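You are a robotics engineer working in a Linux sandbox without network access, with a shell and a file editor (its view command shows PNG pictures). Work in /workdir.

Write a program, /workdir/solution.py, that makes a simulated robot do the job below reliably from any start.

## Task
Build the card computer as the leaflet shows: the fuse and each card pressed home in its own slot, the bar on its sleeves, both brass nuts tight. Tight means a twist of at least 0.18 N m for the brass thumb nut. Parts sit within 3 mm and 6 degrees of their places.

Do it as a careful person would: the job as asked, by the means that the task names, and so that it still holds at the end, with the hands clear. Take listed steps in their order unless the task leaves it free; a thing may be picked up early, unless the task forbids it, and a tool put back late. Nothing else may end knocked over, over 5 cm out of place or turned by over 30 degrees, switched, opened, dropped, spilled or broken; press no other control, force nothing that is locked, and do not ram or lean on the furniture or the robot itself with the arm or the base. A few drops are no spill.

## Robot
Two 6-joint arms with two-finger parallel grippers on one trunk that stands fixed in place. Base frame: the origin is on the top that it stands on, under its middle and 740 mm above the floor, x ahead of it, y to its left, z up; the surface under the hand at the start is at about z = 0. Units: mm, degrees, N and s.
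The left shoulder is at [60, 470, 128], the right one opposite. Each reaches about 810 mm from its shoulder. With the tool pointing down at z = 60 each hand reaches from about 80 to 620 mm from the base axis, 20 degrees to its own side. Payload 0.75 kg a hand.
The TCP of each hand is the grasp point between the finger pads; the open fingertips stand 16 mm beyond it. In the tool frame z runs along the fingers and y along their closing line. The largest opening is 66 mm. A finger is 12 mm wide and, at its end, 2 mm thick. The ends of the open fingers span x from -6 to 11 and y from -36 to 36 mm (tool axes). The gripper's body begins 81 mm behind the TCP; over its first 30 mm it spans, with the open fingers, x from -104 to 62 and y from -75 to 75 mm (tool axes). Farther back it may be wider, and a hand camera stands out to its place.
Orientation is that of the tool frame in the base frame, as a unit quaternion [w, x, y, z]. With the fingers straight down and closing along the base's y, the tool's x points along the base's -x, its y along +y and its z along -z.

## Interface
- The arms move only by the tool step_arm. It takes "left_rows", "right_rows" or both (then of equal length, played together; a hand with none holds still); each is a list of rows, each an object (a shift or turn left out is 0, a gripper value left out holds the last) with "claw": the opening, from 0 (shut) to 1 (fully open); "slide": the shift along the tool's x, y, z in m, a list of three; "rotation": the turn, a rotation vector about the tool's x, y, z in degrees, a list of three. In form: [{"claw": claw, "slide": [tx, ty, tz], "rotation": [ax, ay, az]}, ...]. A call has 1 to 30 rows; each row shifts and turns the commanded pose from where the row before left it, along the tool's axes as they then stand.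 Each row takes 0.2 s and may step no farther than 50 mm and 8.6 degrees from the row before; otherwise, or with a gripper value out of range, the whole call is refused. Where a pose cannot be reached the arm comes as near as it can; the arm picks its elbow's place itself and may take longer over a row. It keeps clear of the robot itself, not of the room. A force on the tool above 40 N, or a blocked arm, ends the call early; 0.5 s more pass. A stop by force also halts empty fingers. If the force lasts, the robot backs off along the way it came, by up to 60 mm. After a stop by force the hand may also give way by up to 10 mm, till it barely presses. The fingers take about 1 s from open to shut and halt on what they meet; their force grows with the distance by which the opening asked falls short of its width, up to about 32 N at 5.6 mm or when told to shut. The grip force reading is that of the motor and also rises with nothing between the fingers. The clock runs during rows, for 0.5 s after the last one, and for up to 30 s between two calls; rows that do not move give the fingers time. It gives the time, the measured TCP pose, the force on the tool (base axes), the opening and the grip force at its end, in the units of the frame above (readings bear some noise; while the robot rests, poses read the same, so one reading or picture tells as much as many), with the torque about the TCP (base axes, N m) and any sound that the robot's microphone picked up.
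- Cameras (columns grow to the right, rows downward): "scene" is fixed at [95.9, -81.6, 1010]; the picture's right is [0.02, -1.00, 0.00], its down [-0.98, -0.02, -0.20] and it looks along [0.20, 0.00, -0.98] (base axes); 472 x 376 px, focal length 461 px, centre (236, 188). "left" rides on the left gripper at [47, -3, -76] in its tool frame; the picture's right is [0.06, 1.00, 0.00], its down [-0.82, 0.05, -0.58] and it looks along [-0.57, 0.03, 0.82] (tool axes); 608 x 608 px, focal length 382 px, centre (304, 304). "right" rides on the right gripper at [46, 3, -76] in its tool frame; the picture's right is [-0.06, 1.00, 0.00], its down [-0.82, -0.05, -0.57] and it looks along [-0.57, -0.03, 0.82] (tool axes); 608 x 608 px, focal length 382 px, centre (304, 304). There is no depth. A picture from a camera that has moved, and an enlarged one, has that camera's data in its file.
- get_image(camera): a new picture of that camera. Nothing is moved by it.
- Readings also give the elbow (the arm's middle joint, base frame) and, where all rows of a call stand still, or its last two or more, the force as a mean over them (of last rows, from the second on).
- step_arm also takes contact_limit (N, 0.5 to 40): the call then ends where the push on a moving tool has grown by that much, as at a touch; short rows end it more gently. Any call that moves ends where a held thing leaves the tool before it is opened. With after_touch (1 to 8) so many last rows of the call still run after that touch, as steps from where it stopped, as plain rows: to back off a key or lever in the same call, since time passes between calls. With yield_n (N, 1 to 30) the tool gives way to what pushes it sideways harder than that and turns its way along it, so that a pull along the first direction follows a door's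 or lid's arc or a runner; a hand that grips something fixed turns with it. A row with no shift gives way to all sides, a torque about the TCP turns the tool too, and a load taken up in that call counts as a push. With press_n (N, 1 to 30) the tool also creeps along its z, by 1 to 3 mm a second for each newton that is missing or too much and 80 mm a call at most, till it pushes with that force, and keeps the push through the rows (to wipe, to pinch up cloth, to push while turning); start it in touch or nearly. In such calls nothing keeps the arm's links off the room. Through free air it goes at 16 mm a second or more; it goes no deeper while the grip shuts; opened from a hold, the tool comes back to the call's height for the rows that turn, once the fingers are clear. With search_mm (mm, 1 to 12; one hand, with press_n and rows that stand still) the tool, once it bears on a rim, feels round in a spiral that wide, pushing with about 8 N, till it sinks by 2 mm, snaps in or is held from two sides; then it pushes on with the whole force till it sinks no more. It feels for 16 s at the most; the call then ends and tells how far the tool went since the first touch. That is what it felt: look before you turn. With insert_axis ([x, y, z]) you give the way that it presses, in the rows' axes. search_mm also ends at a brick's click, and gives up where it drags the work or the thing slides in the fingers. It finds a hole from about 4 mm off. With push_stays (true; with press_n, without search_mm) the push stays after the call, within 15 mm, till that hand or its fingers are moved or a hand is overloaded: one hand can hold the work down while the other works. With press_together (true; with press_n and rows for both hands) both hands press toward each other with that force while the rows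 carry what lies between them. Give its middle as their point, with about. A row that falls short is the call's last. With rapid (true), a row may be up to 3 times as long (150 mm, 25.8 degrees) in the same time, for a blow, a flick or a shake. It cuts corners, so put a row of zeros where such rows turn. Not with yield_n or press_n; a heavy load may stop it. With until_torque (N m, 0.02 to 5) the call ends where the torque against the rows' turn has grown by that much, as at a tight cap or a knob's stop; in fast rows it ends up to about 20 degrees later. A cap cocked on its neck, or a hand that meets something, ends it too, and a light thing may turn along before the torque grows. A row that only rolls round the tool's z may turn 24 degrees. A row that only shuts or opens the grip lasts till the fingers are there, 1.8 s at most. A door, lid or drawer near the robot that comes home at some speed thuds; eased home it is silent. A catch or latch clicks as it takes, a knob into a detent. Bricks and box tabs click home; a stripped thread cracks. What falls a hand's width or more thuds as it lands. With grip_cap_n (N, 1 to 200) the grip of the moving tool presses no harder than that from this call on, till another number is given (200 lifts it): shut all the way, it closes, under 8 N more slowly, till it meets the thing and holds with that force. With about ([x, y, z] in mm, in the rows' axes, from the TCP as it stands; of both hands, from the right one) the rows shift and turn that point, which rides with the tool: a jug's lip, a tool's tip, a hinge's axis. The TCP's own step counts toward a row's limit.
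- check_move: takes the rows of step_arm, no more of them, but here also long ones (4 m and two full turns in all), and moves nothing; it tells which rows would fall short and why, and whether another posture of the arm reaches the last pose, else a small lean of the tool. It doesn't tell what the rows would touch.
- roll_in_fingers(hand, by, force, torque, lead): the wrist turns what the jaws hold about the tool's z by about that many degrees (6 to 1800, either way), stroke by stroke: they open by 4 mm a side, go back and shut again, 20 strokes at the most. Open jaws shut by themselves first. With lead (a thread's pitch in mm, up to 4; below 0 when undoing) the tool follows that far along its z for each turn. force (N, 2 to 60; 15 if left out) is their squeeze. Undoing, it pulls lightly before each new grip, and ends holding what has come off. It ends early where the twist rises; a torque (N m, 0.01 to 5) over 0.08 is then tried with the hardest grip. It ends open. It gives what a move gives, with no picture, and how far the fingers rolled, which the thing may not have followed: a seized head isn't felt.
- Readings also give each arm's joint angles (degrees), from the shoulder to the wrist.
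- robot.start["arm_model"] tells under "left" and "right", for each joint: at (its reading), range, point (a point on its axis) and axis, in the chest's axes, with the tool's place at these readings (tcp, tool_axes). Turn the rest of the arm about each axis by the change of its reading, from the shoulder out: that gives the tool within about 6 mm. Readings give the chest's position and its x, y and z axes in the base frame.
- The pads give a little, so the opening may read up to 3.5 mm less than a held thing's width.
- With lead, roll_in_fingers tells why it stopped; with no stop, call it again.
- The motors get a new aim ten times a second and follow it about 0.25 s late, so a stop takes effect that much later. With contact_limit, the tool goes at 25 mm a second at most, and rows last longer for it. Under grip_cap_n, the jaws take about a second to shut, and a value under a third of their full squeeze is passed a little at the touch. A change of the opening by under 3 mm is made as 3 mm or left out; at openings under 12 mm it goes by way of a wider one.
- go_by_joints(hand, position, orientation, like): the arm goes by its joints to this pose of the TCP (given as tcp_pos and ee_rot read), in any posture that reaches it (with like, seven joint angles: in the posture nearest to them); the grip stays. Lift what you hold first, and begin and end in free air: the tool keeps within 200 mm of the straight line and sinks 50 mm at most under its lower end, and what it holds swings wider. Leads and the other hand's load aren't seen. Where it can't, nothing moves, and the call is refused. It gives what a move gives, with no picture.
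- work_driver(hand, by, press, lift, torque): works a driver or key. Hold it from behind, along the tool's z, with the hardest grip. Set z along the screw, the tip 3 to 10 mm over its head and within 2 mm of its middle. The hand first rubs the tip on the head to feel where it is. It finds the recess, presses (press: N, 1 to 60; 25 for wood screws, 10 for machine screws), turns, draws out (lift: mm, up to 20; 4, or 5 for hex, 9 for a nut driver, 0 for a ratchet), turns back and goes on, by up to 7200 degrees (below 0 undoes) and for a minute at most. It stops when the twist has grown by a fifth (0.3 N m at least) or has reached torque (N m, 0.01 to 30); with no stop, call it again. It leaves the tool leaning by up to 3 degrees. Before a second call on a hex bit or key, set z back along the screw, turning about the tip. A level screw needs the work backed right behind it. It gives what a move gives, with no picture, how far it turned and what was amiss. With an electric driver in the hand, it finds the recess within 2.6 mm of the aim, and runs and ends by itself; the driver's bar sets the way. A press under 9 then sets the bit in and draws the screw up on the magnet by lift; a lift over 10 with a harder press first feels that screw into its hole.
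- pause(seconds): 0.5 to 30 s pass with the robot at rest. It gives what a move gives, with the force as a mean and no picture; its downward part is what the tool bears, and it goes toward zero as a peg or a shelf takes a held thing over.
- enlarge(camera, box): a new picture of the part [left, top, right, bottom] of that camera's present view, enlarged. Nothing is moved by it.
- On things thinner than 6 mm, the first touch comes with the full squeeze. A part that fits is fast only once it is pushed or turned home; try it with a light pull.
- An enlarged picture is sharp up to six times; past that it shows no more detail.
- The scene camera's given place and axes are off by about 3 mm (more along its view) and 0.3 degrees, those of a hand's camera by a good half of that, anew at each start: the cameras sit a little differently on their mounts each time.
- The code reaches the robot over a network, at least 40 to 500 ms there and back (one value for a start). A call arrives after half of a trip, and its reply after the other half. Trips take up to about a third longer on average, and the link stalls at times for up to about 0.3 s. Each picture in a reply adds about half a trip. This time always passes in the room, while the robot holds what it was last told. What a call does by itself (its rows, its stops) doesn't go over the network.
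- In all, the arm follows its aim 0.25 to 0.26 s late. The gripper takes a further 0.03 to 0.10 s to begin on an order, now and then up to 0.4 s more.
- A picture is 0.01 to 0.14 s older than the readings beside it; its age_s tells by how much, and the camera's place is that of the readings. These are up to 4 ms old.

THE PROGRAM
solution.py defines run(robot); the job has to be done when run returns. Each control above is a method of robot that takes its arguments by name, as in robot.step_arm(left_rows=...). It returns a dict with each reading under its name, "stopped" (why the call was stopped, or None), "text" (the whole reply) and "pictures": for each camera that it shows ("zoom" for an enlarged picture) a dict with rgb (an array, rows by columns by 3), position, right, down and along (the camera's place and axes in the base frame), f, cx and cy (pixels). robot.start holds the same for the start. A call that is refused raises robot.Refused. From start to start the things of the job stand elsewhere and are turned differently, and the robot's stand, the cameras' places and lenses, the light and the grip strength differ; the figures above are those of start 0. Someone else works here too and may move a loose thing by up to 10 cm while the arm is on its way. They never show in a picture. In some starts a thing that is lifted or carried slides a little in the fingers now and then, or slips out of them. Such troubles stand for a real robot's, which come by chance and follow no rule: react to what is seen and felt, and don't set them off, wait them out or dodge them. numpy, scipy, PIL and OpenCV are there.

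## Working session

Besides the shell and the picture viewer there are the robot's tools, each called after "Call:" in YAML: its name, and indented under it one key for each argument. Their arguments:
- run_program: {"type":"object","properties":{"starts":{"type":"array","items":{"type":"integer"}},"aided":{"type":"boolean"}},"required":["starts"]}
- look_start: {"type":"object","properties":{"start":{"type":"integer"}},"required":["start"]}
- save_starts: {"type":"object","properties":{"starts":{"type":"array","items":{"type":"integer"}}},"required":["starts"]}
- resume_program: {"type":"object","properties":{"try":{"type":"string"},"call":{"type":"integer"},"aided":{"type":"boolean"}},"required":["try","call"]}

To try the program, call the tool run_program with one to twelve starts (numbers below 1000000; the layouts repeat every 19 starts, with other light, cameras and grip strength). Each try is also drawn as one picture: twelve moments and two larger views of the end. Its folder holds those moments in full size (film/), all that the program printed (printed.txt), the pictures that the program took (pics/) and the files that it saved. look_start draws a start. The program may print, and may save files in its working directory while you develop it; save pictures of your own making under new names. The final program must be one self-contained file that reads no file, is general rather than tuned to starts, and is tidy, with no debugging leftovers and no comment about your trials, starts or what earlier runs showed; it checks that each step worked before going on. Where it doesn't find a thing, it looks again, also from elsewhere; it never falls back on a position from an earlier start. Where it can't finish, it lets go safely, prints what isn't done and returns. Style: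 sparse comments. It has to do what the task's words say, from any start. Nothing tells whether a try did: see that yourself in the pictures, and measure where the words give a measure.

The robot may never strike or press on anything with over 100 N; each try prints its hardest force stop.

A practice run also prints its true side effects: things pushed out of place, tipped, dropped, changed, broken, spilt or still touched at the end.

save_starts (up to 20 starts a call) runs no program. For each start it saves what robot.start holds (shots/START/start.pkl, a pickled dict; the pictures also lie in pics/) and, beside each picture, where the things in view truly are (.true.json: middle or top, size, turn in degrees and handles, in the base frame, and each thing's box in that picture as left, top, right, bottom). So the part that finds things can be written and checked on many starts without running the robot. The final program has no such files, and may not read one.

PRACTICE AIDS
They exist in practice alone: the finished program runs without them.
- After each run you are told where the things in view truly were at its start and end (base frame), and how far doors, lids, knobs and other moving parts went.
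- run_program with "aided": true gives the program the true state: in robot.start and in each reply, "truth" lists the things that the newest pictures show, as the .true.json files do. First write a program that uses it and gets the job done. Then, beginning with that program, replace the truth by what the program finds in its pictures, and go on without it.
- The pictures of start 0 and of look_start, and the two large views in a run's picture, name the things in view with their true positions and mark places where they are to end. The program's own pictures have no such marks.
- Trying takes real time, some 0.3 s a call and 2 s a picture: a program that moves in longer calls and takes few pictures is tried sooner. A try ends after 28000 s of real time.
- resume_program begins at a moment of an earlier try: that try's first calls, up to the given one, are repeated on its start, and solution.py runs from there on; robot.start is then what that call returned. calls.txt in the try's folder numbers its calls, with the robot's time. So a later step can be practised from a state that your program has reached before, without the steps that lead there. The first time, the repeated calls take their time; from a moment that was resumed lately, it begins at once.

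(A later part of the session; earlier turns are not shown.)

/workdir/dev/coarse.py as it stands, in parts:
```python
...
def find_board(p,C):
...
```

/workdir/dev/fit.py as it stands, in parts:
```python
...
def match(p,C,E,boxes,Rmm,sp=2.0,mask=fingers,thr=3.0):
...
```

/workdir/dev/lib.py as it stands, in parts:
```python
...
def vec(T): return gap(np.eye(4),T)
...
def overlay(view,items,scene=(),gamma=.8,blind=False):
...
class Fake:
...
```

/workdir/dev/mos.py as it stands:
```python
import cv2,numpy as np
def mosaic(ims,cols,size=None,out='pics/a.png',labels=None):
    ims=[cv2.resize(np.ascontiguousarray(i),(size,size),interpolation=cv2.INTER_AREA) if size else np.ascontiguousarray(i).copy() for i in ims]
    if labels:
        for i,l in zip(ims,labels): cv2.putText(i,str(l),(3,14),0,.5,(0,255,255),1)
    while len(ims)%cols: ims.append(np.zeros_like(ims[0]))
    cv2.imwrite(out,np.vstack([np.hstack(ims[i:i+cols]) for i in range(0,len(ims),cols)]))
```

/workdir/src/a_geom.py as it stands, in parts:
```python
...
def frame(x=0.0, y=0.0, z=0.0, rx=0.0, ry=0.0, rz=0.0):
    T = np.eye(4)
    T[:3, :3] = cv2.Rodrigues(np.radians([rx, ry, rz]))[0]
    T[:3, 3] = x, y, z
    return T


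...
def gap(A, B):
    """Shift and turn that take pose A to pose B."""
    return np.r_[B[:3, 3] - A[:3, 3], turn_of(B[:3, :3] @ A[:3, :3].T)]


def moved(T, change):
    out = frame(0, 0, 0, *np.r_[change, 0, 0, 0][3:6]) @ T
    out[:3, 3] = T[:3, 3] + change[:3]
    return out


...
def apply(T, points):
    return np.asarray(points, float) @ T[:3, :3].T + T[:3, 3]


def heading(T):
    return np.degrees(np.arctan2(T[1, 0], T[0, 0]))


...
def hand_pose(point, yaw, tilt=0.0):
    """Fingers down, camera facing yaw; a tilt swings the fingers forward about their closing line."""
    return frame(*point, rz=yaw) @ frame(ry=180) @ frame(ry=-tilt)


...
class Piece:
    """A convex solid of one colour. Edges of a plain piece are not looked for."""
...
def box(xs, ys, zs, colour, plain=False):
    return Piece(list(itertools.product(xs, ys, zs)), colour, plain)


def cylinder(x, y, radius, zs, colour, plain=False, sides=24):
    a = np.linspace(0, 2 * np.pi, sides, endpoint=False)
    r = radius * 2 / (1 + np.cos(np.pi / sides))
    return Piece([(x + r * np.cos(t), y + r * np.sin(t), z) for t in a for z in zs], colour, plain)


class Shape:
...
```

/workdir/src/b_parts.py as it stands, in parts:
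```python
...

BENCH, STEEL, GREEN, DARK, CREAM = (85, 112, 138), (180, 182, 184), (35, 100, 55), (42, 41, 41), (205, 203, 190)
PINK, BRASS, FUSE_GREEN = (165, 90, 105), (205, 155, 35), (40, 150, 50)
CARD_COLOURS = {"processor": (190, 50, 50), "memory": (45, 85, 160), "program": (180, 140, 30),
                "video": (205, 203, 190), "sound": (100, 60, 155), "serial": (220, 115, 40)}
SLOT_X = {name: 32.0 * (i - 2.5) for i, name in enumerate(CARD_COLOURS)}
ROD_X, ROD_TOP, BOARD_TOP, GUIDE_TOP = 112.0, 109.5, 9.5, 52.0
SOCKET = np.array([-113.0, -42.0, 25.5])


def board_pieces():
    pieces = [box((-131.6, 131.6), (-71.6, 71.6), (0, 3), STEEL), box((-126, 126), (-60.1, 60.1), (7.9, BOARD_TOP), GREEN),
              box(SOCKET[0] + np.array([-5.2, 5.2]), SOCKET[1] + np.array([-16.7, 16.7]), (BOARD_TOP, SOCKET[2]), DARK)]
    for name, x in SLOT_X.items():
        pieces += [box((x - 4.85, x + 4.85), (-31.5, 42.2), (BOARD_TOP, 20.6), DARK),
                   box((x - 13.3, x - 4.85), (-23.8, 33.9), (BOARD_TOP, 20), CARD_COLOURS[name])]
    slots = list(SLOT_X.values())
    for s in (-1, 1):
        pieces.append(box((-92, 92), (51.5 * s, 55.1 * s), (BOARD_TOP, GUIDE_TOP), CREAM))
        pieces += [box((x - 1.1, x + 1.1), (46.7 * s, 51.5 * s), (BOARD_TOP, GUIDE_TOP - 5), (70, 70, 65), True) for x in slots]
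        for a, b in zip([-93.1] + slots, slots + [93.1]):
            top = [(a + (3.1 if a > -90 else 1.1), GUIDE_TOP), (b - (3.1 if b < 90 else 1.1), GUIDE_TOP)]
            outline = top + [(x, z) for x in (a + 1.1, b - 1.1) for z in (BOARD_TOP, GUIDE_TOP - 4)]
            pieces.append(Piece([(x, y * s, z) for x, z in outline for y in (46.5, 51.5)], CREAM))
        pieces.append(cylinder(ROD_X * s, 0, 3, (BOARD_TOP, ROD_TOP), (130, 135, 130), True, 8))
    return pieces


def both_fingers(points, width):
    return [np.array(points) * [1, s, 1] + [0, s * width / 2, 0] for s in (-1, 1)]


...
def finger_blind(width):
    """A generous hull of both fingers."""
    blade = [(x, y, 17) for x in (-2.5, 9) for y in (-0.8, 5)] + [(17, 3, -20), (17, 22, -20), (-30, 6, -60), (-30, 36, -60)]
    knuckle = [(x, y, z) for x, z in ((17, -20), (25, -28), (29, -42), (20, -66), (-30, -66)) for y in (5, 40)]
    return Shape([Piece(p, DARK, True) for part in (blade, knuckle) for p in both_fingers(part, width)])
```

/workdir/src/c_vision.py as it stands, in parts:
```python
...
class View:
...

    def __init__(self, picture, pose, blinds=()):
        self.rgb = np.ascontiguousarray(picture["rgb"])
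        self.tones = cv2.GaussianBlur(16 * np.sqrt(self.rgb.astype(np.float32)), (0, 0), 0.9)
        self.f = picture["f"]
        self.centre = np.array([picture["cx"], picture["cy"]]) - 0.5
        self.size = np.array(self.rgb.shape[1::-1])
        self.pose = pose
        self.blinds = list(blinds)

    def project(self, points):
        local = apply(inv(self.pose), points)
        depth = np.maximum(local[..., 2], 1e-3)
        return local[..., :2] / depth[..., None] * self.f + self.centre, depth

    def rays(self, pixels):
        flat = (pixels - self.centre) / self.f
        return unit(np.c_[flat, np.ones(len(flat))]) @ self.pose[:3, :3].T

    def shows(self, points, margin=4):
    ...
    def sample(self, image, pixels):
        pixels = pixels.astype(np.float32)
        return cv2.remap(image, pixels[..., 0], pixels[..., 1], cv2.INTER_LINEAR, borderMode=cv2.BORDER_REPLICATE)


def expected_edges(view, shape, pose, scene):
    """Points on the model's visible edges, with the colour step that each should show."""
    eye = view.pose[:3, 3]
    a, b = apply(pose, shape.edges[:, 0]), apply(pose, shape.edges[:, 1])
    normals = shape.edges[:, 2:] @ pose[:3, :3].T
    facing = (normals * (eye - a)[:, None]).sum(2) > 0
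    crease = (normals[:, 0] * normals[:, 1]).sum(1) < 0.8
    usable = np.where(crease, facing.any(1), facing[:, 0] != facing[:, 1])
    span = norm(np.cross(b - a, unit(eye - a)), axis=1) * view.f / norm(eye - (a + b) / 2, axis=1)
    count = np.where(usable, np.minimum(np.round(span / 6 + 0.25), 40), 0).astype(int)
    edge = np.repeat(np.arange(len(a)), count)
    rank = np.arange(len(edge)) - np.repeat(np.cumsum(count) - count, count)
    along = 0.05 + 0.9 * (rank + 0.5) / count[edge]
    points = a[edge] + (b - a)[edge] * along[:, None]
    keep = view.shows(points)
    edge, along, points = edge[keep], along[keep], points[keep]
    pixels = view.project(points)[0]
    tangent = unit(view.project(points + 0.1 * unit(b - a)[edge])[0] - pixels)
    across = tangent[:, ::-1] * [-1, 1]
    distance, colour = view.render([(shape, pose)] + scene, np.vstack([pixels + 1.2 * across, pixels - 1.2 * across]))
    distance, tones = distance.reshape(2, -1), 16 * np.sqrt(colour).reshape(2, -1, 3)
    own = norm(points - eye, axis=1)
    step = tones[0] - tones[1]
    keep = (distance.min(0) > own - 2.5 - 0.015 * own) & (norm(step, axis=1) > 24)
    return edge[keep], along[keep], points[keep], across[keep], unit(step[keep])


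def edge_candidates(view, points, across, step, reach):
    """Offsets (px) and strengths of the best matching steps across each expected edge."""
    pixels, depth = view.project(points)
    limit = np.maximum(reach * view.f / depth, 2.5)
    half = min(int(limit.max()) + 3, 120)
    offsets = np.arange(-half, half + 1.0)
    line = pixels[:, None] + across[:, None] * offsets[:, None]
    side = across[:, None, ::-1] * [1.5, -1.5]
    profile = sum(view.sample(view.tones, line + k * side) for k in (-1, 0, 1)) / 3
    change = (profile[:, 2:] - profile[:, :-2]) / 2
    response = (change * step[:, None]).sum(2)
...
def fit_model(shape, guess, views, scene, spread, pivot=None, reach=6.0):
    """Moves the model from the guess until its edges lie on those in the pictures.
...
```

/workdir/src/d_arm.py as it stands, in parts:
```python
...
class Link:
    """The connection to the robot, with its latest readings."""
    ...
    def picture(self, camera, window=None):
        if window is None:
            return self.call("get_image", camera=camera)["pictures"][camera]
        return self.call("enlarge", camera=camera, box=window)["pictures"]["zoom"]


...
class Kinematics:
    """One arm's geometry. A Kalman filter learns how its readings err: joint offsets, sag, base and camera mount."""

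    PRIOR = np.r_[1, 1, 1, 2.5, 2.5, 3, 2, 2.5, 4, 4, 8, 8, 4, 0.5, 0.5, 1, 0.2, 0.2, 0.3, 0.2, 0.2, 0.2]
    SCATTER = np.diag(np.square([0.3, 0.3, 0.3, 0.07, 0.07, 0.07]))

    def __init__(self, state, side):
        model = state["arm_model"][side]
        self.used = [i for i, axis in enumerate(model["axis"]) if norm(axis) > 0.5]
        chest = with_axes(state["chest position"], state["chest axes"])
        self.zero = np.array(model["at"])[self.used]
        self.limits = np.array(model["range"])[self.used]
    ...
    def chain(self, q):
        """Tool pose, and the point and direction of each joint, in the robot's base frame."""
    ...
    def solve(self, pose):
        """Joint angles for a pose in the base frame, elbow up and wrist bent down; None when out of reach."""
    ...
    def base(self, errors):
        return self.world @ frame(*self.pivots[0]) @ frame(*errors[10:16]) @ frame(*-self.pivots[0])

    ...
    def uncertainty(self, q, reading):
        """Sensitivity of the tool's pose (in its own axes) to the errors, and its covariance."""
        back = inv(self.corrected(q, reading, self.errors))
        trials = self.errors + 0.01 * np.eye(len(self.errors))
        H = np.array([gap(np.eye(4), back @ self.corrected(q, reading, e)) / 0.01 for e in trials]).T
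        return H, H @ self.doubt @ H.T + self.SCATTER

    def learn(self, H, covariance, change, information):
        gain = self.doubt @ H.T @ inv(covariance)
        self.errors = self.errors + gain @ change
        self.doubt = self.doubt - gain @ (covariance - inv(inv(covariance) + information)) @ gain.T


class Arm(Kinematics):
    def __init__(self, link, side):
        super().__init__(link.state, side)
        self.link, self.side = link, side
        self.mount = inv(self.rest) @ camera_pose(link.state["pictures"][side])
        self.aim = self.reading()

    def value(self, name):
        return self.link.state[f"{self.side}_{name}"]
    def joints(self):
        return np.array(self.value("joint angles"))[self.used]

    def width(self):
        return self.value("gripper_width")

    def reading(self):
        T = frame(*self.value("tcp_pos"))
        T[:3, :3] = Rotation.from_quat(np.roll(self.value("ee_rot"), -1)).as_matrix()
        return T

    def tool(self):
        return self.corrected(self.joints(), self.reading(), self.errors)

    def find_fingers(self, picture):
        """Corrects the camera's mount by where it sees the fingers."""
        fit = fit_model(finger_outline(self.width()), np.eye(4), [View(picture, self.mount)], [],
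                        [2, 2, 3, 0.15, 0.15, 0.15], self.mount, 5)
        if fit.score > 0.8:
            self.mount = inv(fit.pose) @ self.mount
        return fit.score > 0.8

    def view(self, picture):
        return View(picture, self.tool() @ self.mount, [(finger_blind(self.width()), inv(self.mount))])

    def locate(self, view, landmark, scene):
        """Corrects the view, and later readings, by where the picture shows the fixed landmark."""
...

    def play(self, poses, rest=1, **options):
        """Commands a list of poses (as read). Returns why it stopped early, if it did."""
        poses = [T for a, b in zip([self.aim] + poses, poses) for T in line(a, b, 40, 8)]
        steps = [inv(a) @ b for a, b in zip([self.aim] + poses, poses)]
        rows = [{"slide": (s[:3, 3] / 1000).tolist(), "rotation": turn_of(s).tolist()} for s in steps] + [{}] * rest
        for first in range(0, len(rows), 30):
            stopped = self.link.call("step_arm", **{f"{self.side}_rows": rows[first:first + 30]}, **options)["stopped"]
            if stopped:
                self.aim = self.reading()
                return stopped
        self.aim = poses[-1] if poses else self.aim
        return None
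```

```bash
cd /workdir/dev; cat >> lib.py <<'E'
def load7(i,run='012'):
    out=pickle.load(open(f'/workdir/runs/{run}_start{i}/out.pkl','rb'))
    for s,p,st,aim in out[1:]: p['rgb']=cv2.imdecode(p['rgb'],1)
    return out[0],out[1:]
E
python3 - <<'E'
from lib import *
s,o=load7(16)
mosaic([p['rgb'][:,:,::-1] for _,p,_,_ in o],4,400,out='../pics/a.png')
link=Link(Fake(s)); A={k:Arm(link,k) for k in('left','right')}
for i in (0,1,3,5,6,7):
  s,o=load7(i)
  for side,p,st,aim in o[::3]:
    a=A[side]; link.state.update(st); print(i,side,a.solve(a.reading())-a.solve(aim),gap(aim,a.reading())[:3],gap(a.chain(a.joints())[0],a.reading())[:3])
print(A['right'].limits, st['right_joint angles'],st['right_ee_rot'])
E
```

```text
0 left [ 0.21  1.3  -0.23 -0.36  0.27  0.18] [ 0.75 -2.61 -9.11] [ 0.5  -0.34  0.11]
0 left [-0.58 -0.91  0.65  0.76  0.09 -0.44] [-4.27  1.56  0.93] [ 0.04 -0.2   0.03]
0 right [ 0.28 -0.78  0.5  -0.36 -0.32  0.04] [-1.6  -1.56  2.7 ] [ 0.1   0.16 -0.72]
0 right [-0.67 -0.83  0.53  1.04  0.17 -0.19] [-4.38 -0.27  0.41] [-0.34  0.17  0.28]
1 left [ 0.36 -0.12  0.51 -1.02  0.01  0.46] [ 0.03  1.61 -1.8 ] [ 0.33 -0.13 -0.49]
1 left [ 0.5  -0.71  0.52 -0.22  0.3   0.66] [-4.47 -0.31  0.9 ] [-0.01  0.05  0.21]
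1 right [ 0.71 -0.38  0.47 -0.58 -0.22  0.33] [-3.13  0.13  0.2 ] [ 0.01  0.23 -0.  ]
1 right [-0.37 -0.79  0.61  0.52 -0.15 -0.06] [-3.23 -0.6  -0.08] [-0.05 -0.13 -0.34]
3 left [-0.18 -0.59  0.5  -0.31  0.09  0.06] [1.03 3.71 1.89] [ 0.17 -0.25 -0.17]
3 left [-0.44 -0.75  0.31  0.76  0.28 -0.31] [-3.78  0.65  1.92] [ 0.18 -0.41 -0.03]
3 right [ 0.2  -0.73  0.59  0.1  -0.23 -0.18] [-2.7  -1.41  1.9 ] [0.15 0.09 0.2 ]
3 right [-0.82 -1.06  0.78  1.12  0.16 -0.59] [-5.54 -0.94  0.04] [0.04 0.04 0.11]
5 left [ 0.    0.99 -0.04 -0.22  0.18  0.42] [ 1.45 -1.38 -7.71] [0.18 0.02 0.15]
5 left [-0.85 -1.09  0.82  0.78 -0.01 -0.54] [-4.56  2.87  0.92] [-0.11 -0.02  0.08]
5 right [ 0.45 -0.54  0.48 -0.32 -0.13  0.01] [-2.73 -0.95  1.2 ] [ 0.16  0.05 -0.19]
5 right [-0.29 -0.83  0.82  0.5   0.05 -0.2 ] [-4.59 -0.68 -0.88] [ 0.2  -0.34  0.29]
6 left [-0.08  1.33 -0.52 -0.14  0.43  0.04] [ 2.22 -2.17 -7.81] [0.02 0.2  0.09]
6 left [-0.6  -0.69  0.7   0.82 -0.03 -0.6 ] [-3.51  1.17 -0.38] [ 0.01 -0.07 -0.26]
6 right [ 0.63 -0.3   0.21 -0.65 -0.13  0.23] [-2.17  0.25  1.  ] [ 0.26 -0.33 -0.6 ]
6 right [-0.29 -0.6   0.56  0.26 -0.25 -0.24] [-2.11 -0.92 -0.48] [-0.02 -0.21 -0.14]
7 left [ 0.11  0.15  0.23 -0.61  0.46  0.13] [ 0.38  2.09 -2.5 ] [ 0.42 -0.25  0.74]
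7 left [ 0.26 -0.14  0.23 -0.03  0.44  0.29] [-2.73 -0.37 -0.4 ] [ 0.42  0.22 -0.17]
7 right [ 0.47 -0.38  0.54 -0.67 -0.23 -0.03] [-1.53 -0.94 -0.2 ] [ 0.15 -0.19 -0.25]
7 right [-0.51 -0.43  0.4   0.52  0.29 -0.27] [-3.19 -1.13 -0.37] [ 0.12 -0.    0.33]
[[-175.  175.]
 [-104.   70.]
 [   2.  178.]
 [-175.  175.]
 [-105.  126.]
 [-175.  175.]] [15.0, -20.9, 0.0, 103.7, -6.2, 102.1, -55.9] [-0.058, -0.571, 0.818, -0.034]
```

View /workdir/pics/a.png

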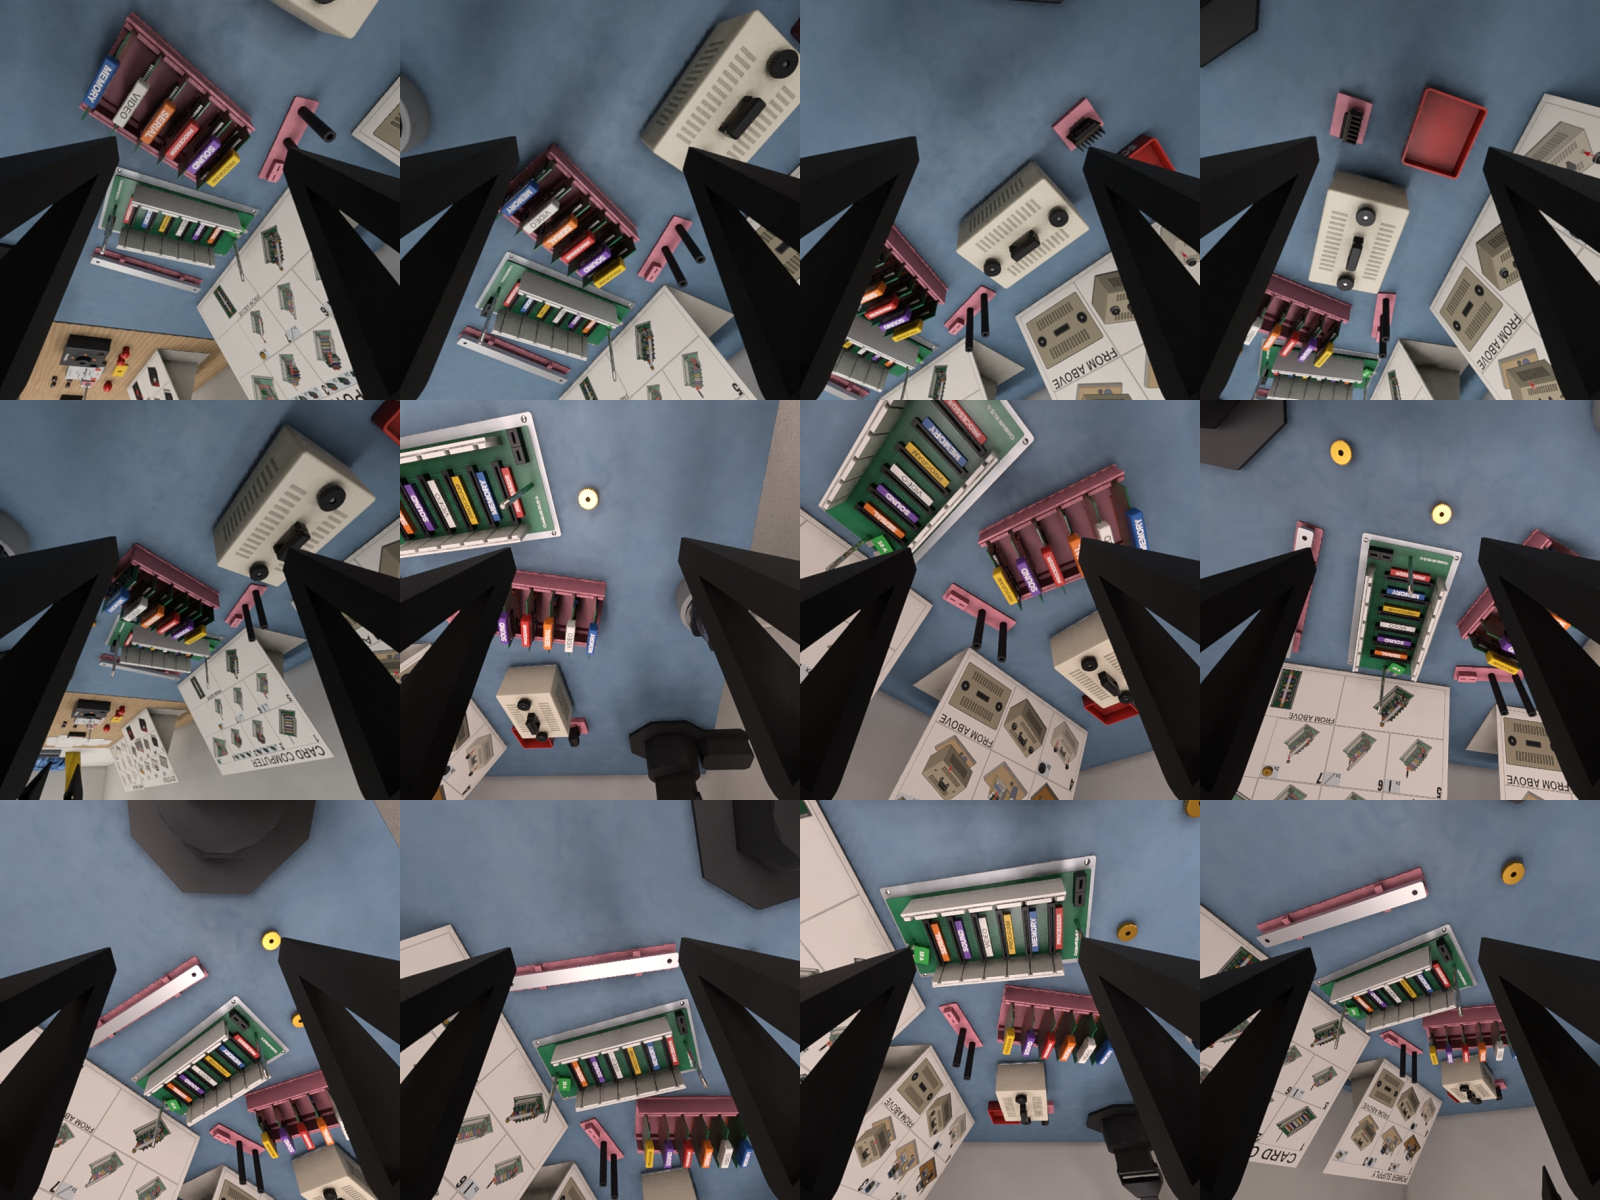

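```bash
cd /workdir; python3 - <<'E'
s=open('src/b_parts.py').read()
s=s.replace("BENCH, STEEL, GREEN, DARK, CREAM = (85, 112, 138)","BENCH, STEEL, GREEN, DARK, CREAM = (101, 120, 135)")
s=s.replace("SOCKET = np.array([-113.0, -42.0, 25.5])","SOCKET = np.array([-112.05, -42.1, 26.2])")
s=s.replace("SOCKET[0] + np.array([-5.2, 5.2]), SOCKET[1] + np.array([-16.7, 16.7])","SOCKET[0] + np.array([-5.9, 5.9]), SOCKET[1] + np.array([-16.8, 16.8])")
s=s.replace('''

def board_pieces():''','''
# Hue, saturation and value ranges, after white balance on the bench.
TINTS = {"bench": ((188, 222), (0.13, 0.42), (45, 200)), "pink": ((325, 372), (0.18, 0.62), (45, 256)),
         "processor": ((350, 372), (0.55, 1), (70, 256)), "memory": ((208, 232), (0.46, 1), (60, 256)),
         "program": ((34, 62), (0.42, 1), (70, 256)), "video": ((0, 360), (0, 0.2), (135, 256)),
         "sound": ((252, 292), (0.3, 1), (55, 256)), "serial": ((13, 32), (0.52, 1), (80, 256)),
         "brass": ((30, 70), (0.16, 1), (70, 256)), "fuse": ((100, 140), (0.35, 1), (85, 256)),
         "steel": ((0, 360), (0, 0.14), (115, 256)), "black": ((0, 360), (0, 1), (0, 48))}


def board_pieces():''')
s+='''

def hand_pieces(width):
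    """Hulls of the fingers, the gripper's body and the wrist."""
    blade = [(x, y, 15.75) for x in (-1.6, 7.6) for y in (0, 2.5)] + [(x, y, -20) for x in (-15, 15) for y in (3, 17)]
    knuckle = [(x, y, z) for xs, ys, z in (((-15, 17), (3, 17), -20), ((-24, 30), (5, 28), -42), ((-36, 36), (5, 42), -81))
               for x in xs for y in ys]
    return ([Piece(p, DARK, True) for part in (blade, knuckle) for p in both_fingers(part, width)]
            + [box((-104, 62), (-75, 75), (-125, -81), DARK, True), box((-50, 50), (-50, 50), (-240, -125), DARK, True)])


class Grip:
    """A way to hold a part: the point between the fingertips, the hand's direction, and the width there."""

    def __init__(self, point, yaw, tilt, width, room, cost=0.0, pad=(3, 0, 11)):
        self.pose = hand_pose(point, yaw, tilt) @ inv(frame(*pad))
        self.width, self.opening, self.cost = width, width + room, cost


class Part:
    """Something to be fitted. Its frame is at its foot, and its first piece is the one that its tint shows."""

    twins = [frame()]
    pull = 15.0

    def __init__(self, name, tint, pieces, goal):
        self.name, self.tint, self.shape, self.goal = name, tint, Shape(pieces), goal
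        self.pose = None


class Card(Part):
    pull, entry = 45.0, 32.0
    restings = [frame(z=6, rz=a) @ frame(ry=-2) for a in range(0, 360, 10)]
    grips = [Grip((0, 0, 67), yaw, tilt, 12, 14, tilt / 25) for yaw in (-90, 90) for tilt in range(0, 46, 5)]

    def __init__(self, name):
        pieces = [box((-6, 6), (-25, 25), (60, 76), CARD_COLOURS[name]), box((-0.8, 0.8), (-50, 50), (8, 60), GREEN),
                  box((-0.8, 0.8), (-27, 38), (0, 8), BRASS)]
        super().__init__(f"{name} card", name, pieces, frame(SLOT_X[name], 0, 12.6))


class Fuse(Part):
    entry = 12.5
    twins = [frame(), frame(rz=180)]
    restings = [frame(z=z, rz=a) @ frame(ry=90) for a in range(0, 360, 15) for z in (4.4, 14)]
    grips = [Grip((0, 0, 11), yaw, tilt, 29, 12) for yaw in (0, 180) for tilt in range(-120, 121, 5)]

    def __init__(self):
        pieces = [box((-4.1, 4.1), (-14.5, 14.5), (0, 20.8), FUSE_GREEN)]
        pieces += [box((-0.4, 0.4), (4.5 * s, 12.4 * s), (-12.1, 0), STEEL) for s in (-1, 1)]
        super().__init__("fuse", "fuse", pieces, frame(*SOCKET))


class Sleeve(Part):
    pull, entry = 32.0, 100.0
    twins = [frame(rz=a) for a in range(0, 360, 15)]
    restings = [frame(z=6)]
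    grips = [Grip((0, 0, 66), yaw, tilt, 14, 18, tilt / 25) for yaw in range(0, 360, 15) for tilt in range(0, 61, 10)]

    def __init__(self, x):
        super().__init__("sleeve", "black", [cylinder(0, 0, 6.95, (0, 81), (25, 25, 25))], frame(x, 0, BOARD_TOP))


class Bar(Part):
    entry = 19.0
    twins = [frame(), frame(rz=180)]
    restings = [frame(z=14, rz=a) for a in range(0, 180, 2)]
    grips = [Grip((0, 0, 4.5), yaw, tilt, 20, 16, abs(tilt) / 15) for yaw in (0, 180) for tilt in range(-20, 31, 10)]

    def __init__(self):
        super().__init__("bar", "steel", [box((-124, 124), (-10, 10), (0, 8), STEEL)], frame(0, 0, BOARD_TOP + 81))


class Nut(Part):
    entry = 11.0
    twins = [frame(rz=a) for a in range(0, 360, 15)]
    restings = [frame()]
    grips = [Grip((0, 0, 9), yaw, 0, 24.6, 16, pad=(0, 0, 10)) for yaw in range(0, 360, 15)]

    def __init__(self, x):
        pieces = [cylinder(0, 0, 12.3, (5, 13), BRASS), cylinder(0, 0, 6.5, (0, 5), BRASS, True, 12)]
        super().__init__("nut", "brass", pieces, frame(x, 0, BOARD_TOP + 89))
'''
open('src/b_parts.py','w').write(s)

s=open('src/c_vision.py').read()
s=s.replace('''    def __init__(self, picture, pose, blinds=()):
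        self.rgb = np.ascontiguousarray(picture["rgb"])
''','''    def __init__(self, picture, pose, blinds=(), gains=1.0):
        self.rgb = np.clip(picture["rgb"] * gains, 0, 255).astype(np.uint8)
''')
s=s.replace('''cv2.INTER_LINEAR, borderMode=cv2.BORDER_REPLICATE)
''','''cv2.INTER_LINEAR, borderMode=cv2.BORDER_REPLICATE)

    def mask(self, tint):
        return tinted(self.rgb, *TINTS[tint])

    def blobs(self, tint):
        """Convex outlines of the patches of a tint."""
        mask = cv2.morphologyEx(self.mask(tint), cv2.MORPH_CLOSE, np.ones((3, 3)))
        found = []
        for size in (1, 5):
            patches = cv2.morphologyEx(mask, cv2.MORPH_OPEN, np.ones((size, size)))
            contours = cv2.findContours(patches, cv2.RETR_LIST, cv2.CHAIN_APPROX_SIMPLE)[0]
            hulls = [outline(c[:, 0]) for c in contours if cv2.contourArea(c, True) < -25]
            found += [h for h in hulls if all(overlap(h, other) < 0.8 for other in found)]
        return found

    def at_height(self, pixel, z):
        ray = self.rays(np.array([pixel]))[0]
        return self.pose[:3, 3] + ray * (z - self.pose[2, 3]) / min(ray[2], -0.05)


def tinted(rgb, hues, saturations, values):
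    hue, saturation, value = cv2.split(cv2.cvtColor(cv2.GaussianBlur(rgb, (0, 0), 0.7).astype(np.float32), cv2.COLOR_RGB2HSV))
    return (((hue - hues[0]) % 360 <= hues[1] - hues[0]) & (saturation >= saturations[0]) & (saturation <= saturations[1])
            & (value >= values[0]) & (value <= values[1])).astype(np.uint8)


def white_balance(pictures):
    """Channel gains that give the bench its usual colour."""
    bench = np.vstack([p["rgb"][tinted(p["rgb"], (180, 235), (0.1, 0.5), (60, 220)) > 0] for p in pictures])
    return BENCH / np.median(bench, axis=0) if len(bench) > 5000 else np.ones(3)


def outline(pixels):
    return cv2.convexHull(np.float32(pixels))[:, 0]


def middle(hull):
    m = cv2.moments(hull)
    return np.array([m["m10"], m["m01"]]) / m["m00"] if m["m00"] > 1 else hull.mean(0)


def overlap(a, b):
    both = max(cv2.intersectConvexConvex(a, b)[0], 0)
    return both / max(cv2.contourArea(a) + cv2.contourArea(b) - both, both, 1)
''')
s=s.rstrip('\n')+'''


def board_guesses(view):
    """Poses of the board, the likeliest first, from pairs of its coloured slot labels."""
    labels = [(np.array([x - 9, 5, 20]), [view.at_height(middle(b), 20) for b in view.blobs(name)])
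              for name, x in SLOT_X.items() if name != "video"]
    guesses = []
    for (a, seen_a), (b, seen_b) in itertools.combinations([l for l in labels if l[1]], 2):
        for p, q in itertools.product(seen_a, seen_b):
            scale = norm(q - p) / norm(b - a)
            if norm(b - a) > 60 and 0.8 < scale < 1.25:
                T = frame(*(p + q) / 2, rz=np.degrees(np.arctan2(*(q - p)[1::-1])))
                misses = [norm(seen - apply(T, scale * (c - (a + b) / 2)), axis=1).min() for c, seen in labels if seen]
                guesses.append((np.exp(-np.square(misses) / 100).sum(), T @ frame(*-(a + b) / 2)))
    return [T for votes, T in sorted(guesses, key=lambda g: -g[0]) if votes > 2.6]


def part_guesses(part, view, restings):
    """Resting poses in which the part would cover a patch of its tint, with how well they match."""
    guesses, body = [], part.shape.pieces[0].points
    for blob in view.blobs(part.tint):
        centre, area, trials = middle(blob), cv2.contourArea(blob), []
        for resting in restings:
            own = apply(resting, body.mean(0))
            pose = moved(resting, view.at_height(centre, own[2]) - own)
            hull = outline(view.project(apply(pose, body))[0])
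            if not trials and not 0.15 < area / max(cv2.contourArea(hull), 1) < 4:
                break
            trials.append((overlap(hull, blob), pose))
        guesses += sorted(trials, key=lambda t: -t[0])[:1]
    return [g for g in guesses if g[0] > 0.35]
'''
open('src/c_vision.py','w').write(s)

s=open('src/d_arm.py').read()
s=s.replace("2.5, 4, 4, 8, 8, 4, 0.5, 0.5, 1, 0.2","2.5, 4, 4, 20, 20, 4, 0.5, 0.5, 3, 0.2")
s=s.replace('''[(finger_blind(self.width()), inv(self.mount))])''','''[(finger_blind(self.width()), inv(self.mount))], self.gains)''')
s=s.replace('''        self.aim = self.reading()

    def value''','''        self.gains = white_balance([link.state["pictures"][side]])
        self.aim = self.reading()

    def value''')
s=s.replace('''    def play(self''','''    def find_board(self, picture, board):
        """Makes the board's frame this arm's world, if the picture shows it."""
        view = self.view(picture)
        for guess in board_guesses(view)[:3]:
            fit = fit_model(board, guess, [view], [], [15, 15, 20, 5, 5, 5], reach=16)
            if fit.score > 0.68 and fit.count > 150:
                eye = inv(fit.pose) @ view.pose
                turn = frame(rz=-heading(fit.pose))
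                self.world = frame(*(eye[:2, 3] - (turn @ view.pose)[:2, 3])) @ turn
                H, covariance = self.uncertainty(self.joints(), self.reading())
                self.learn(H, covariance, gap(np.eye(4), inv(self.tool()) @ eye @ inv(self.mount)), inv(9 * self.SCATTER))
                return True
        return False

    def play(self''')
open('src/d_arm.py','w').write(s)
E
cd dev; cat > t5.py <<'E'
from lib import *
LL=pickle.load(open('layouts.pkl','rb')); board=Shape(board_pieces()); R={}
for i in (0,1,3,5,6,7,10,11,13,15,16,18):
    s,o=load7(i); link=Link(Fake(s)); A={k:Arm(link,k) for k in('left','right')}; V=[]
    for side,a in A.items():
        mine=[x for x in o if x[0]==side]; a.gains=white_balance([x[1] for x in mine]); ff=a.find_fingers(mine[0][1]); t=time.time()
        if side=='right': mine=[mine[k] for k in (2,5,1,4,3,6,0)]
        got=None
        for k,(_,p,st,aim) in enumerate(mine):
            link.state.update(st)
            if a.find_board(p,board): got=k; break
        ok=''
        if got is None: print(i,side,'NO BOARD'); continue
        for rep in range(2):
          for k,(_,p,st,aim) in enumerate(mine):
            link.state.update(st); v=a.view(p); b=v.pose; r=a.locate(v,board,[])
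            ok+=' %.1f'%norm((v.pose@inv(b))[:3,3]) if r else ' -'
            if rep: V.append((v,r))
          ok+=' |'
        print(i,side,ff,got,a.gains,ok,'board',inv(a.base(a.errors))[:3,3]-[*LL[i]['board'],0],'%.0fs'%(time.time()-t))
    R[i]=[(v.rgb,v.f,v.centre,v.pose,v.blinds[0][1],r) for v,r in V]
pickle.dump(R,open('views12.pkl','wb'))
E
python3 t5.py
```

```text
0 left True 2 [1.2  1.14 1.09]  7.9 1.3 2.9 12.1 5.7 | 0.4 0.5 1.4 1.6 1.0 | board [-0.63  3.55 17.39] 1s
0 right True 1 [1.13 1.12 1.11]  5.0 0.7 1.2 1.4 1.2 1.8 1.3 | 0.4 0.7 0.4 0.8 0.6 1.0 0.7 | board [-8.99  5.57 -1.15] 2s
1 left True 0 [1.11 1.06 1.05]  0.1 0.6 1.3 2.3 - | 0.3 0.2 0.4 0.7 - | board [4.04 8.27 6.95] 1s
1 right True 3 [1.11 1.08 1.1 ]  4.4 1.0 0.8 0.7 0.6 0.8 1.0 | 0.3 0.6 0.2 0.5 0.2 0.5 0.6 | board [6.18 2.64 2.26] 2s
3 left True 1 [1.12 1.12 1.13]  2.0 0.5 5.1 6.2 5.0 | 0.5 0.7 0.8 1.1 0.7 | board [-13.79  -2.79  17.3 ] 1s
3 right True 1 [1.1  1.14 1.15]  2.6 0.6 1.6 1.4 2.1 0.9 1.1 | 0.9 0.3 0.4 0.7 0.9 0.4 0.7 | board [ 2.55 -1.06 -2.03] 2s
5 left NO BOARD
5 right True 3 [1.04 1.08 1.1 ]  26.1 0.8 1.5 1.0 1.1 1.1 0.7 | 1.0 0.3 0.7 0.5 0.4 0.5 0.5 | board [ 4.57  3.83 -0.58] 2s
6 left True 0 [1.2  1.15 1.12]  0.2 4.6 1.9 3.7 3.6 | 0.2 0.6 0.5 1.1 0.4 | board [12.31  4.42  8.37] 1s
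6 right False 1 [1.17 1.12 1.09]  1.9 1.3 2.6 0.8 1.5 1.6 1.2 | 0.4 0.5 0.7 0.6 0.8 0.7 0.7 | board [-5.62 10.5   1.56] 2s
7 left True 0 [1.12 1.15 1.21]  0.1 1.3 1.7 3.3 0.5 | 0.3 0.7 1.1 1.0 0.4 | board [ 2.11  4.65 12.65] 1s
7 right True 3 [1.1  1.09 1.12]  4.5 1.5 1.4 0.9 1.3 0.9 1.7 | 0.6 0.6 0.6 0.4 0.5 0.4 1.1 | board [ 4.31 -3.98  1.2 ] 2s
10 left True 2 [0.84 0.88 0.92]  9.5 1.4 3.1 10.5 3.0 | 0.5 1.2 1.7 1.1 1.7 | board [-5.03 -1.54 14.82] 2s
10 right True 1 [0.81 0.85 0.87]  5.4 0.9 2.2 1.8 0.9 0.8 0.8 | 0.4 0.5 0.3 0.4 0.5 0.3 0.4 | board [ 3.36 -2.64  1.56] 2s
11 left True 0 [1.12 1.18 1.22]  0.3 0.7 1.8 4.8 2.0 | 0.4 0.4 1.1 1.4 1.2 | board [-16.03  -2.11  21.71] 1s
11 right NO BOARD
13 left True 0 [1.17 1.15 1.14]  0.7 4.0 2.9 5.3 2.6 | 0.4 0.6 1.1 0.9 0.5 | board [-4.05  8.69 17.35] 1s
13 right True 1 [0.99 0.98 0.99]  4.2 0.9 1.6 0.5 0.5 0.5 0.6 | 0.7 0.4 0.2 0.5 0.4 0.1 0.5 | board [-0.51 -1.59  2.98] 2s
15 left True 0 [0.86 0.87 0.84]  0.0 2.4 2.2 5.1 4.0 | 0.5 0.1 1.0 1.0 0.8 | board [-6.47 -0.56 15.83] 1s
15 right True 2 [0.8  0.83 0.86]  13.0 3.0 1.8 2.0 1.5 1.4 0.8 | 0.6 0.8 0.8 0.1 0.8 0.6 0.6 | board [ 3.02 -3.47  0.43] 2s
16 left True 0 [1.2  1.2  1.16]  0.3 0.8 1.6 2.8 0.9 | 0.4 0.2 0.9 0.9 0.5 | board [11.62  9.96 14.23] 1s
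16 right True 5 [0.98 1.03 1.02]  5.4 2.1 2.0 1.1 1.5 1.3 0.6 | 0.6 0.7 0.9 0.4 0.7 0.5 0.4 | board [ 9.27 -6.15  0.28] 3s
18 left True 1 [1.29 1.29 1.23]  5.7 0.6 1.2 4.9 1.9 | 0.3 0.5 0.9 0.9 1.0 | board [-13.58  -4.12  19.13] 1s
18 right True 4 [1.23 1.17 1.08]  19.4 2.9 1.2 1.4 1.5 0.9 1.4 | 0.7 0.6 0.2 0.9 0.7 0.5 0.8 | board [11.77 -8.78  2.52] 3s
```

```bash
cd /workdir/dev; cat > t6.py <<'E'
from lib import *
LL=pickle.load(open('layouts.pkl','rb')); board=Shape(board_pieces()); ims=[]
for i in (0,11,13,5):
    s,o=load7(i); link=Link(Fake(s)); A={k:Arm(link,k) for k in('left','right')}; V=[]
    for side,a in A.items():
        mine=[x for x in o if x[0]==side]; a.gains=white_balance([x[1] for x in mine]); ff=a.find_fingers(mine[0][1]); t=time.time()
        got=None
        for k,(_,p,st,aim) in enumerate(mine):
            link.state.update(st)
            if a.find_board(p,board): got=k; break
        if got is None:
            for k,(_,p,st,aim) in enumerate(mine):
                link.state.update(st); v=a.view(p); G=board_guesses(v); r=[fit_model(board,g,[v],[],[15,15,20,5,5,5],reach=16) for g in G[:3]]
                print(i,side,k,[(vec(g)[[0,1,5]],round(f.score,2),f.count) for g,f in zip(G,r)])
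                if r: ims.append(overlay(v,[(board,r[0].pose)]))
            continue
        for rep in range(2):
          for k,(_,p,st,aim) in enumerate(mine):
            link.state.update(st); v=a.view(p); r=a.locate(v,board,[])
            if rep and i==0: print(side,a.joints(),gap(a.reading(),frame(*LL[i]['board'])@v.pose@inv(a.mount)))
        print(i,side,a.errors,vec(a.world))
mosaic(ims[:6],3,500,out='../pics/a.png')
E
python3 t6.py
```

```text
left [65.2 17.9 59.6  0.1 98.9 -4.8] [ 2.1  -0.66  0.64  0.18 -0.74 -0.51]
left [ 68.    6.   76.    0.7 106.4   8.2] [ 2.37 -1.07 -0.38  0.18 -0.59 -0.57]
left [ 55.9 -23.9 105.8   1.4 105.7  10.8] [ 1.56 -2.26 -1.92  0.43 -0.62 -0.47]
left [ 17.  -14.   97.   -3.5  99.5 -58.6] [-2.04 -3.19  0.19  1.29 -0.22 -0.55]
left [ 59.9 -36.8 119.8   1.3  79.   -5.4] [ 2.55 -2.98 -1.18  0.63 -0.86 -0.56]
0 left [ 0.07 -0.66  0.35 -0.98  1.65 -0.74 -0.67 -4.67  0.81 -1.15  0.08 -0.53 -8.49  0.72  0.36  0.38 -0.03 -0.08  0.16  0.22 -0.12  0.01] [-342.3    95.88    0.      0.      0.     -0.27]
right [ 75.7 -15.7  98.4  -0.1  96.8  -4.6] [-0.1  -7.56 -0.97 -1.35  1.57 -1.57]
right [61.1  5.8 74.1 -0.4 99.5 15.8] [-0.23 -6.68 -1.2  -0.96  1.65 -1.47]
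right [ 70.6 -18.2 101.6   3.9  99.3  60.8] [-0.35 -7.15 -0.19 -1.46  1.43 -1.43]
right [ 41.4 -42.  117.1  -0.1 112.3  -3.7] [-2.21 -3.16  0.39 -0.25  1.77 -1.4 ]
right [ 14.7 -21.3 103.8  -5.6 101.9 -55.9] [-1.52 -0.96  0.13  0.95  1.56 -1.79]
right [ 29.8 -17.7 104.1   7.8  86.2 -50.2] [-1.61 -2.86 -0.44  0.43  2.26 -1.42]
right [ -4.1 -50.  126.1  16.8  95.5 -61.3] [-0.75  1.78  0.71  1.88  1.61 -0.93]
0 right [ 0.14  0.13 -0.07  1.5   1.57  1.36  0.07  0.64 -4.61  2.47  7.76 -2.97  0.25 -0.08 -0.33  0.93 -0.03  0.   -0.01  0.04 -0.2   0.01] [-329.84  101.42    0.      0.      0.     -1.5 ]
11 left [-0.04 -0.82 -0.6   3.04  3.48  0.38 -0.44 -3.59  2.08 -2.91  7.63 -3.13 -6.47  1.22  0.26  0.25 -0.01  0.01  0.31  0.18 -0.47  0.01] [-286.86  199.22    0.      0.      0.      0.74]
11 right 0 [(array([ 270.9 , -215.25,  -12.28]), np.float64(0.24), 909)]
11 right 1 [(array([ 275.36, -210.8 ,  -11.79]), np.float64(0.34), 593), (array([ 277.57, -198.78,   15.46]), np.float64(0.28), 657)]
11 right 2 [(array([ 269.61, -228.76,    1.72]), np.float64(0.36), 760), (array([ 270.2 , -228.69,    1.67]), np.float64(0.37), 752), (array([ 269.49, -228.92,    1.85]), np.float64(0.37), 750)]
11 right 3 [(array([ 266.38, -221.44,    0.09]), np.float64(0.32), 774), (array([ 266.27, -221.15,   -0.15]), np.float64(0.32), 774), (array([ 267.25, -221.47,    0.07]), np.float64(0.32), 775)]
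11 right 4 [(array([ 274.6 , -152.93,   -3.77]), np.float64(0.31), 515), (array([ 274.9 , -152.19,   -3.04]), np.float64(0.3), 516), (array([ 274.68, -152.75,   -3.59]), np.float64(0.31), 513)]
11 right 5 [(array([ 275.51, -215.12,    0.41]), np.float64(0.34), 1000), (array([ 275.69, -215.36,    0.6 ]), np.float64(0.34), 1001), (array([ 275.53, -215.21,    0.36]), np.float64(0.34), 998)]
11 right 6 [(array([ 281.91, -146.02,   -2.03]), np.float64(0.22), 458), (array([ 281.72, -146.01,   -2.04]), np.float64(0.22), 457), (array([ 282.45, -144.79,   -0.82]), np.float64(0.26), 456)]
13 left [ 0.3  -0.32 -0.01 -3.47  4.44  0.81 -0.53 -3.11 -0.28  0.17 10.72 -3.08 -7.16  1.04 -0.   -1.53 -0.01 -0.01  0.19  0.02 -0.11 -0.  ] [-332.7    96.56    0.      0.      0.      0.65]
13 right [ 0.18 -0.73  0.28 -1.41  0.97  1.1   0.16  0.36 -1.49  1.15  3.72  0.83 -0.   -0.16  0.35  1.43  0.1  -0.01 -0.01  0.2  -0.    0.01] [-330.65  100.29    0.      0.      0.     -1.14]
5 left 0 [(array([ 258.07,  -24.9 , -143.51]), np.float64(0.14), 1004)]
5 left 1 [(array([ 245.94, -183.25,    0.92]), np.float64(0.29), 498), (array([ 245.61, -184.09,    0.38]), np.float64(0.29), 499), (array([ 245.62, -184.44,    0.15]), np.float64(0.3), 504)]
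5 left 2 []
5 left 3 []
5 left 4 []
5 right [ -0.47  -0.31   0.27   2.22  -1.94  -4.99   0.24   0.4    0.12   0.62 -19.44   3.05  -0.36   0.07  -0.2   -4.74  -0.01   0.03  -0.11  -0.05   0.09  -0.02] [-262.67  138.65    0.      0.      0.      4.59]
```

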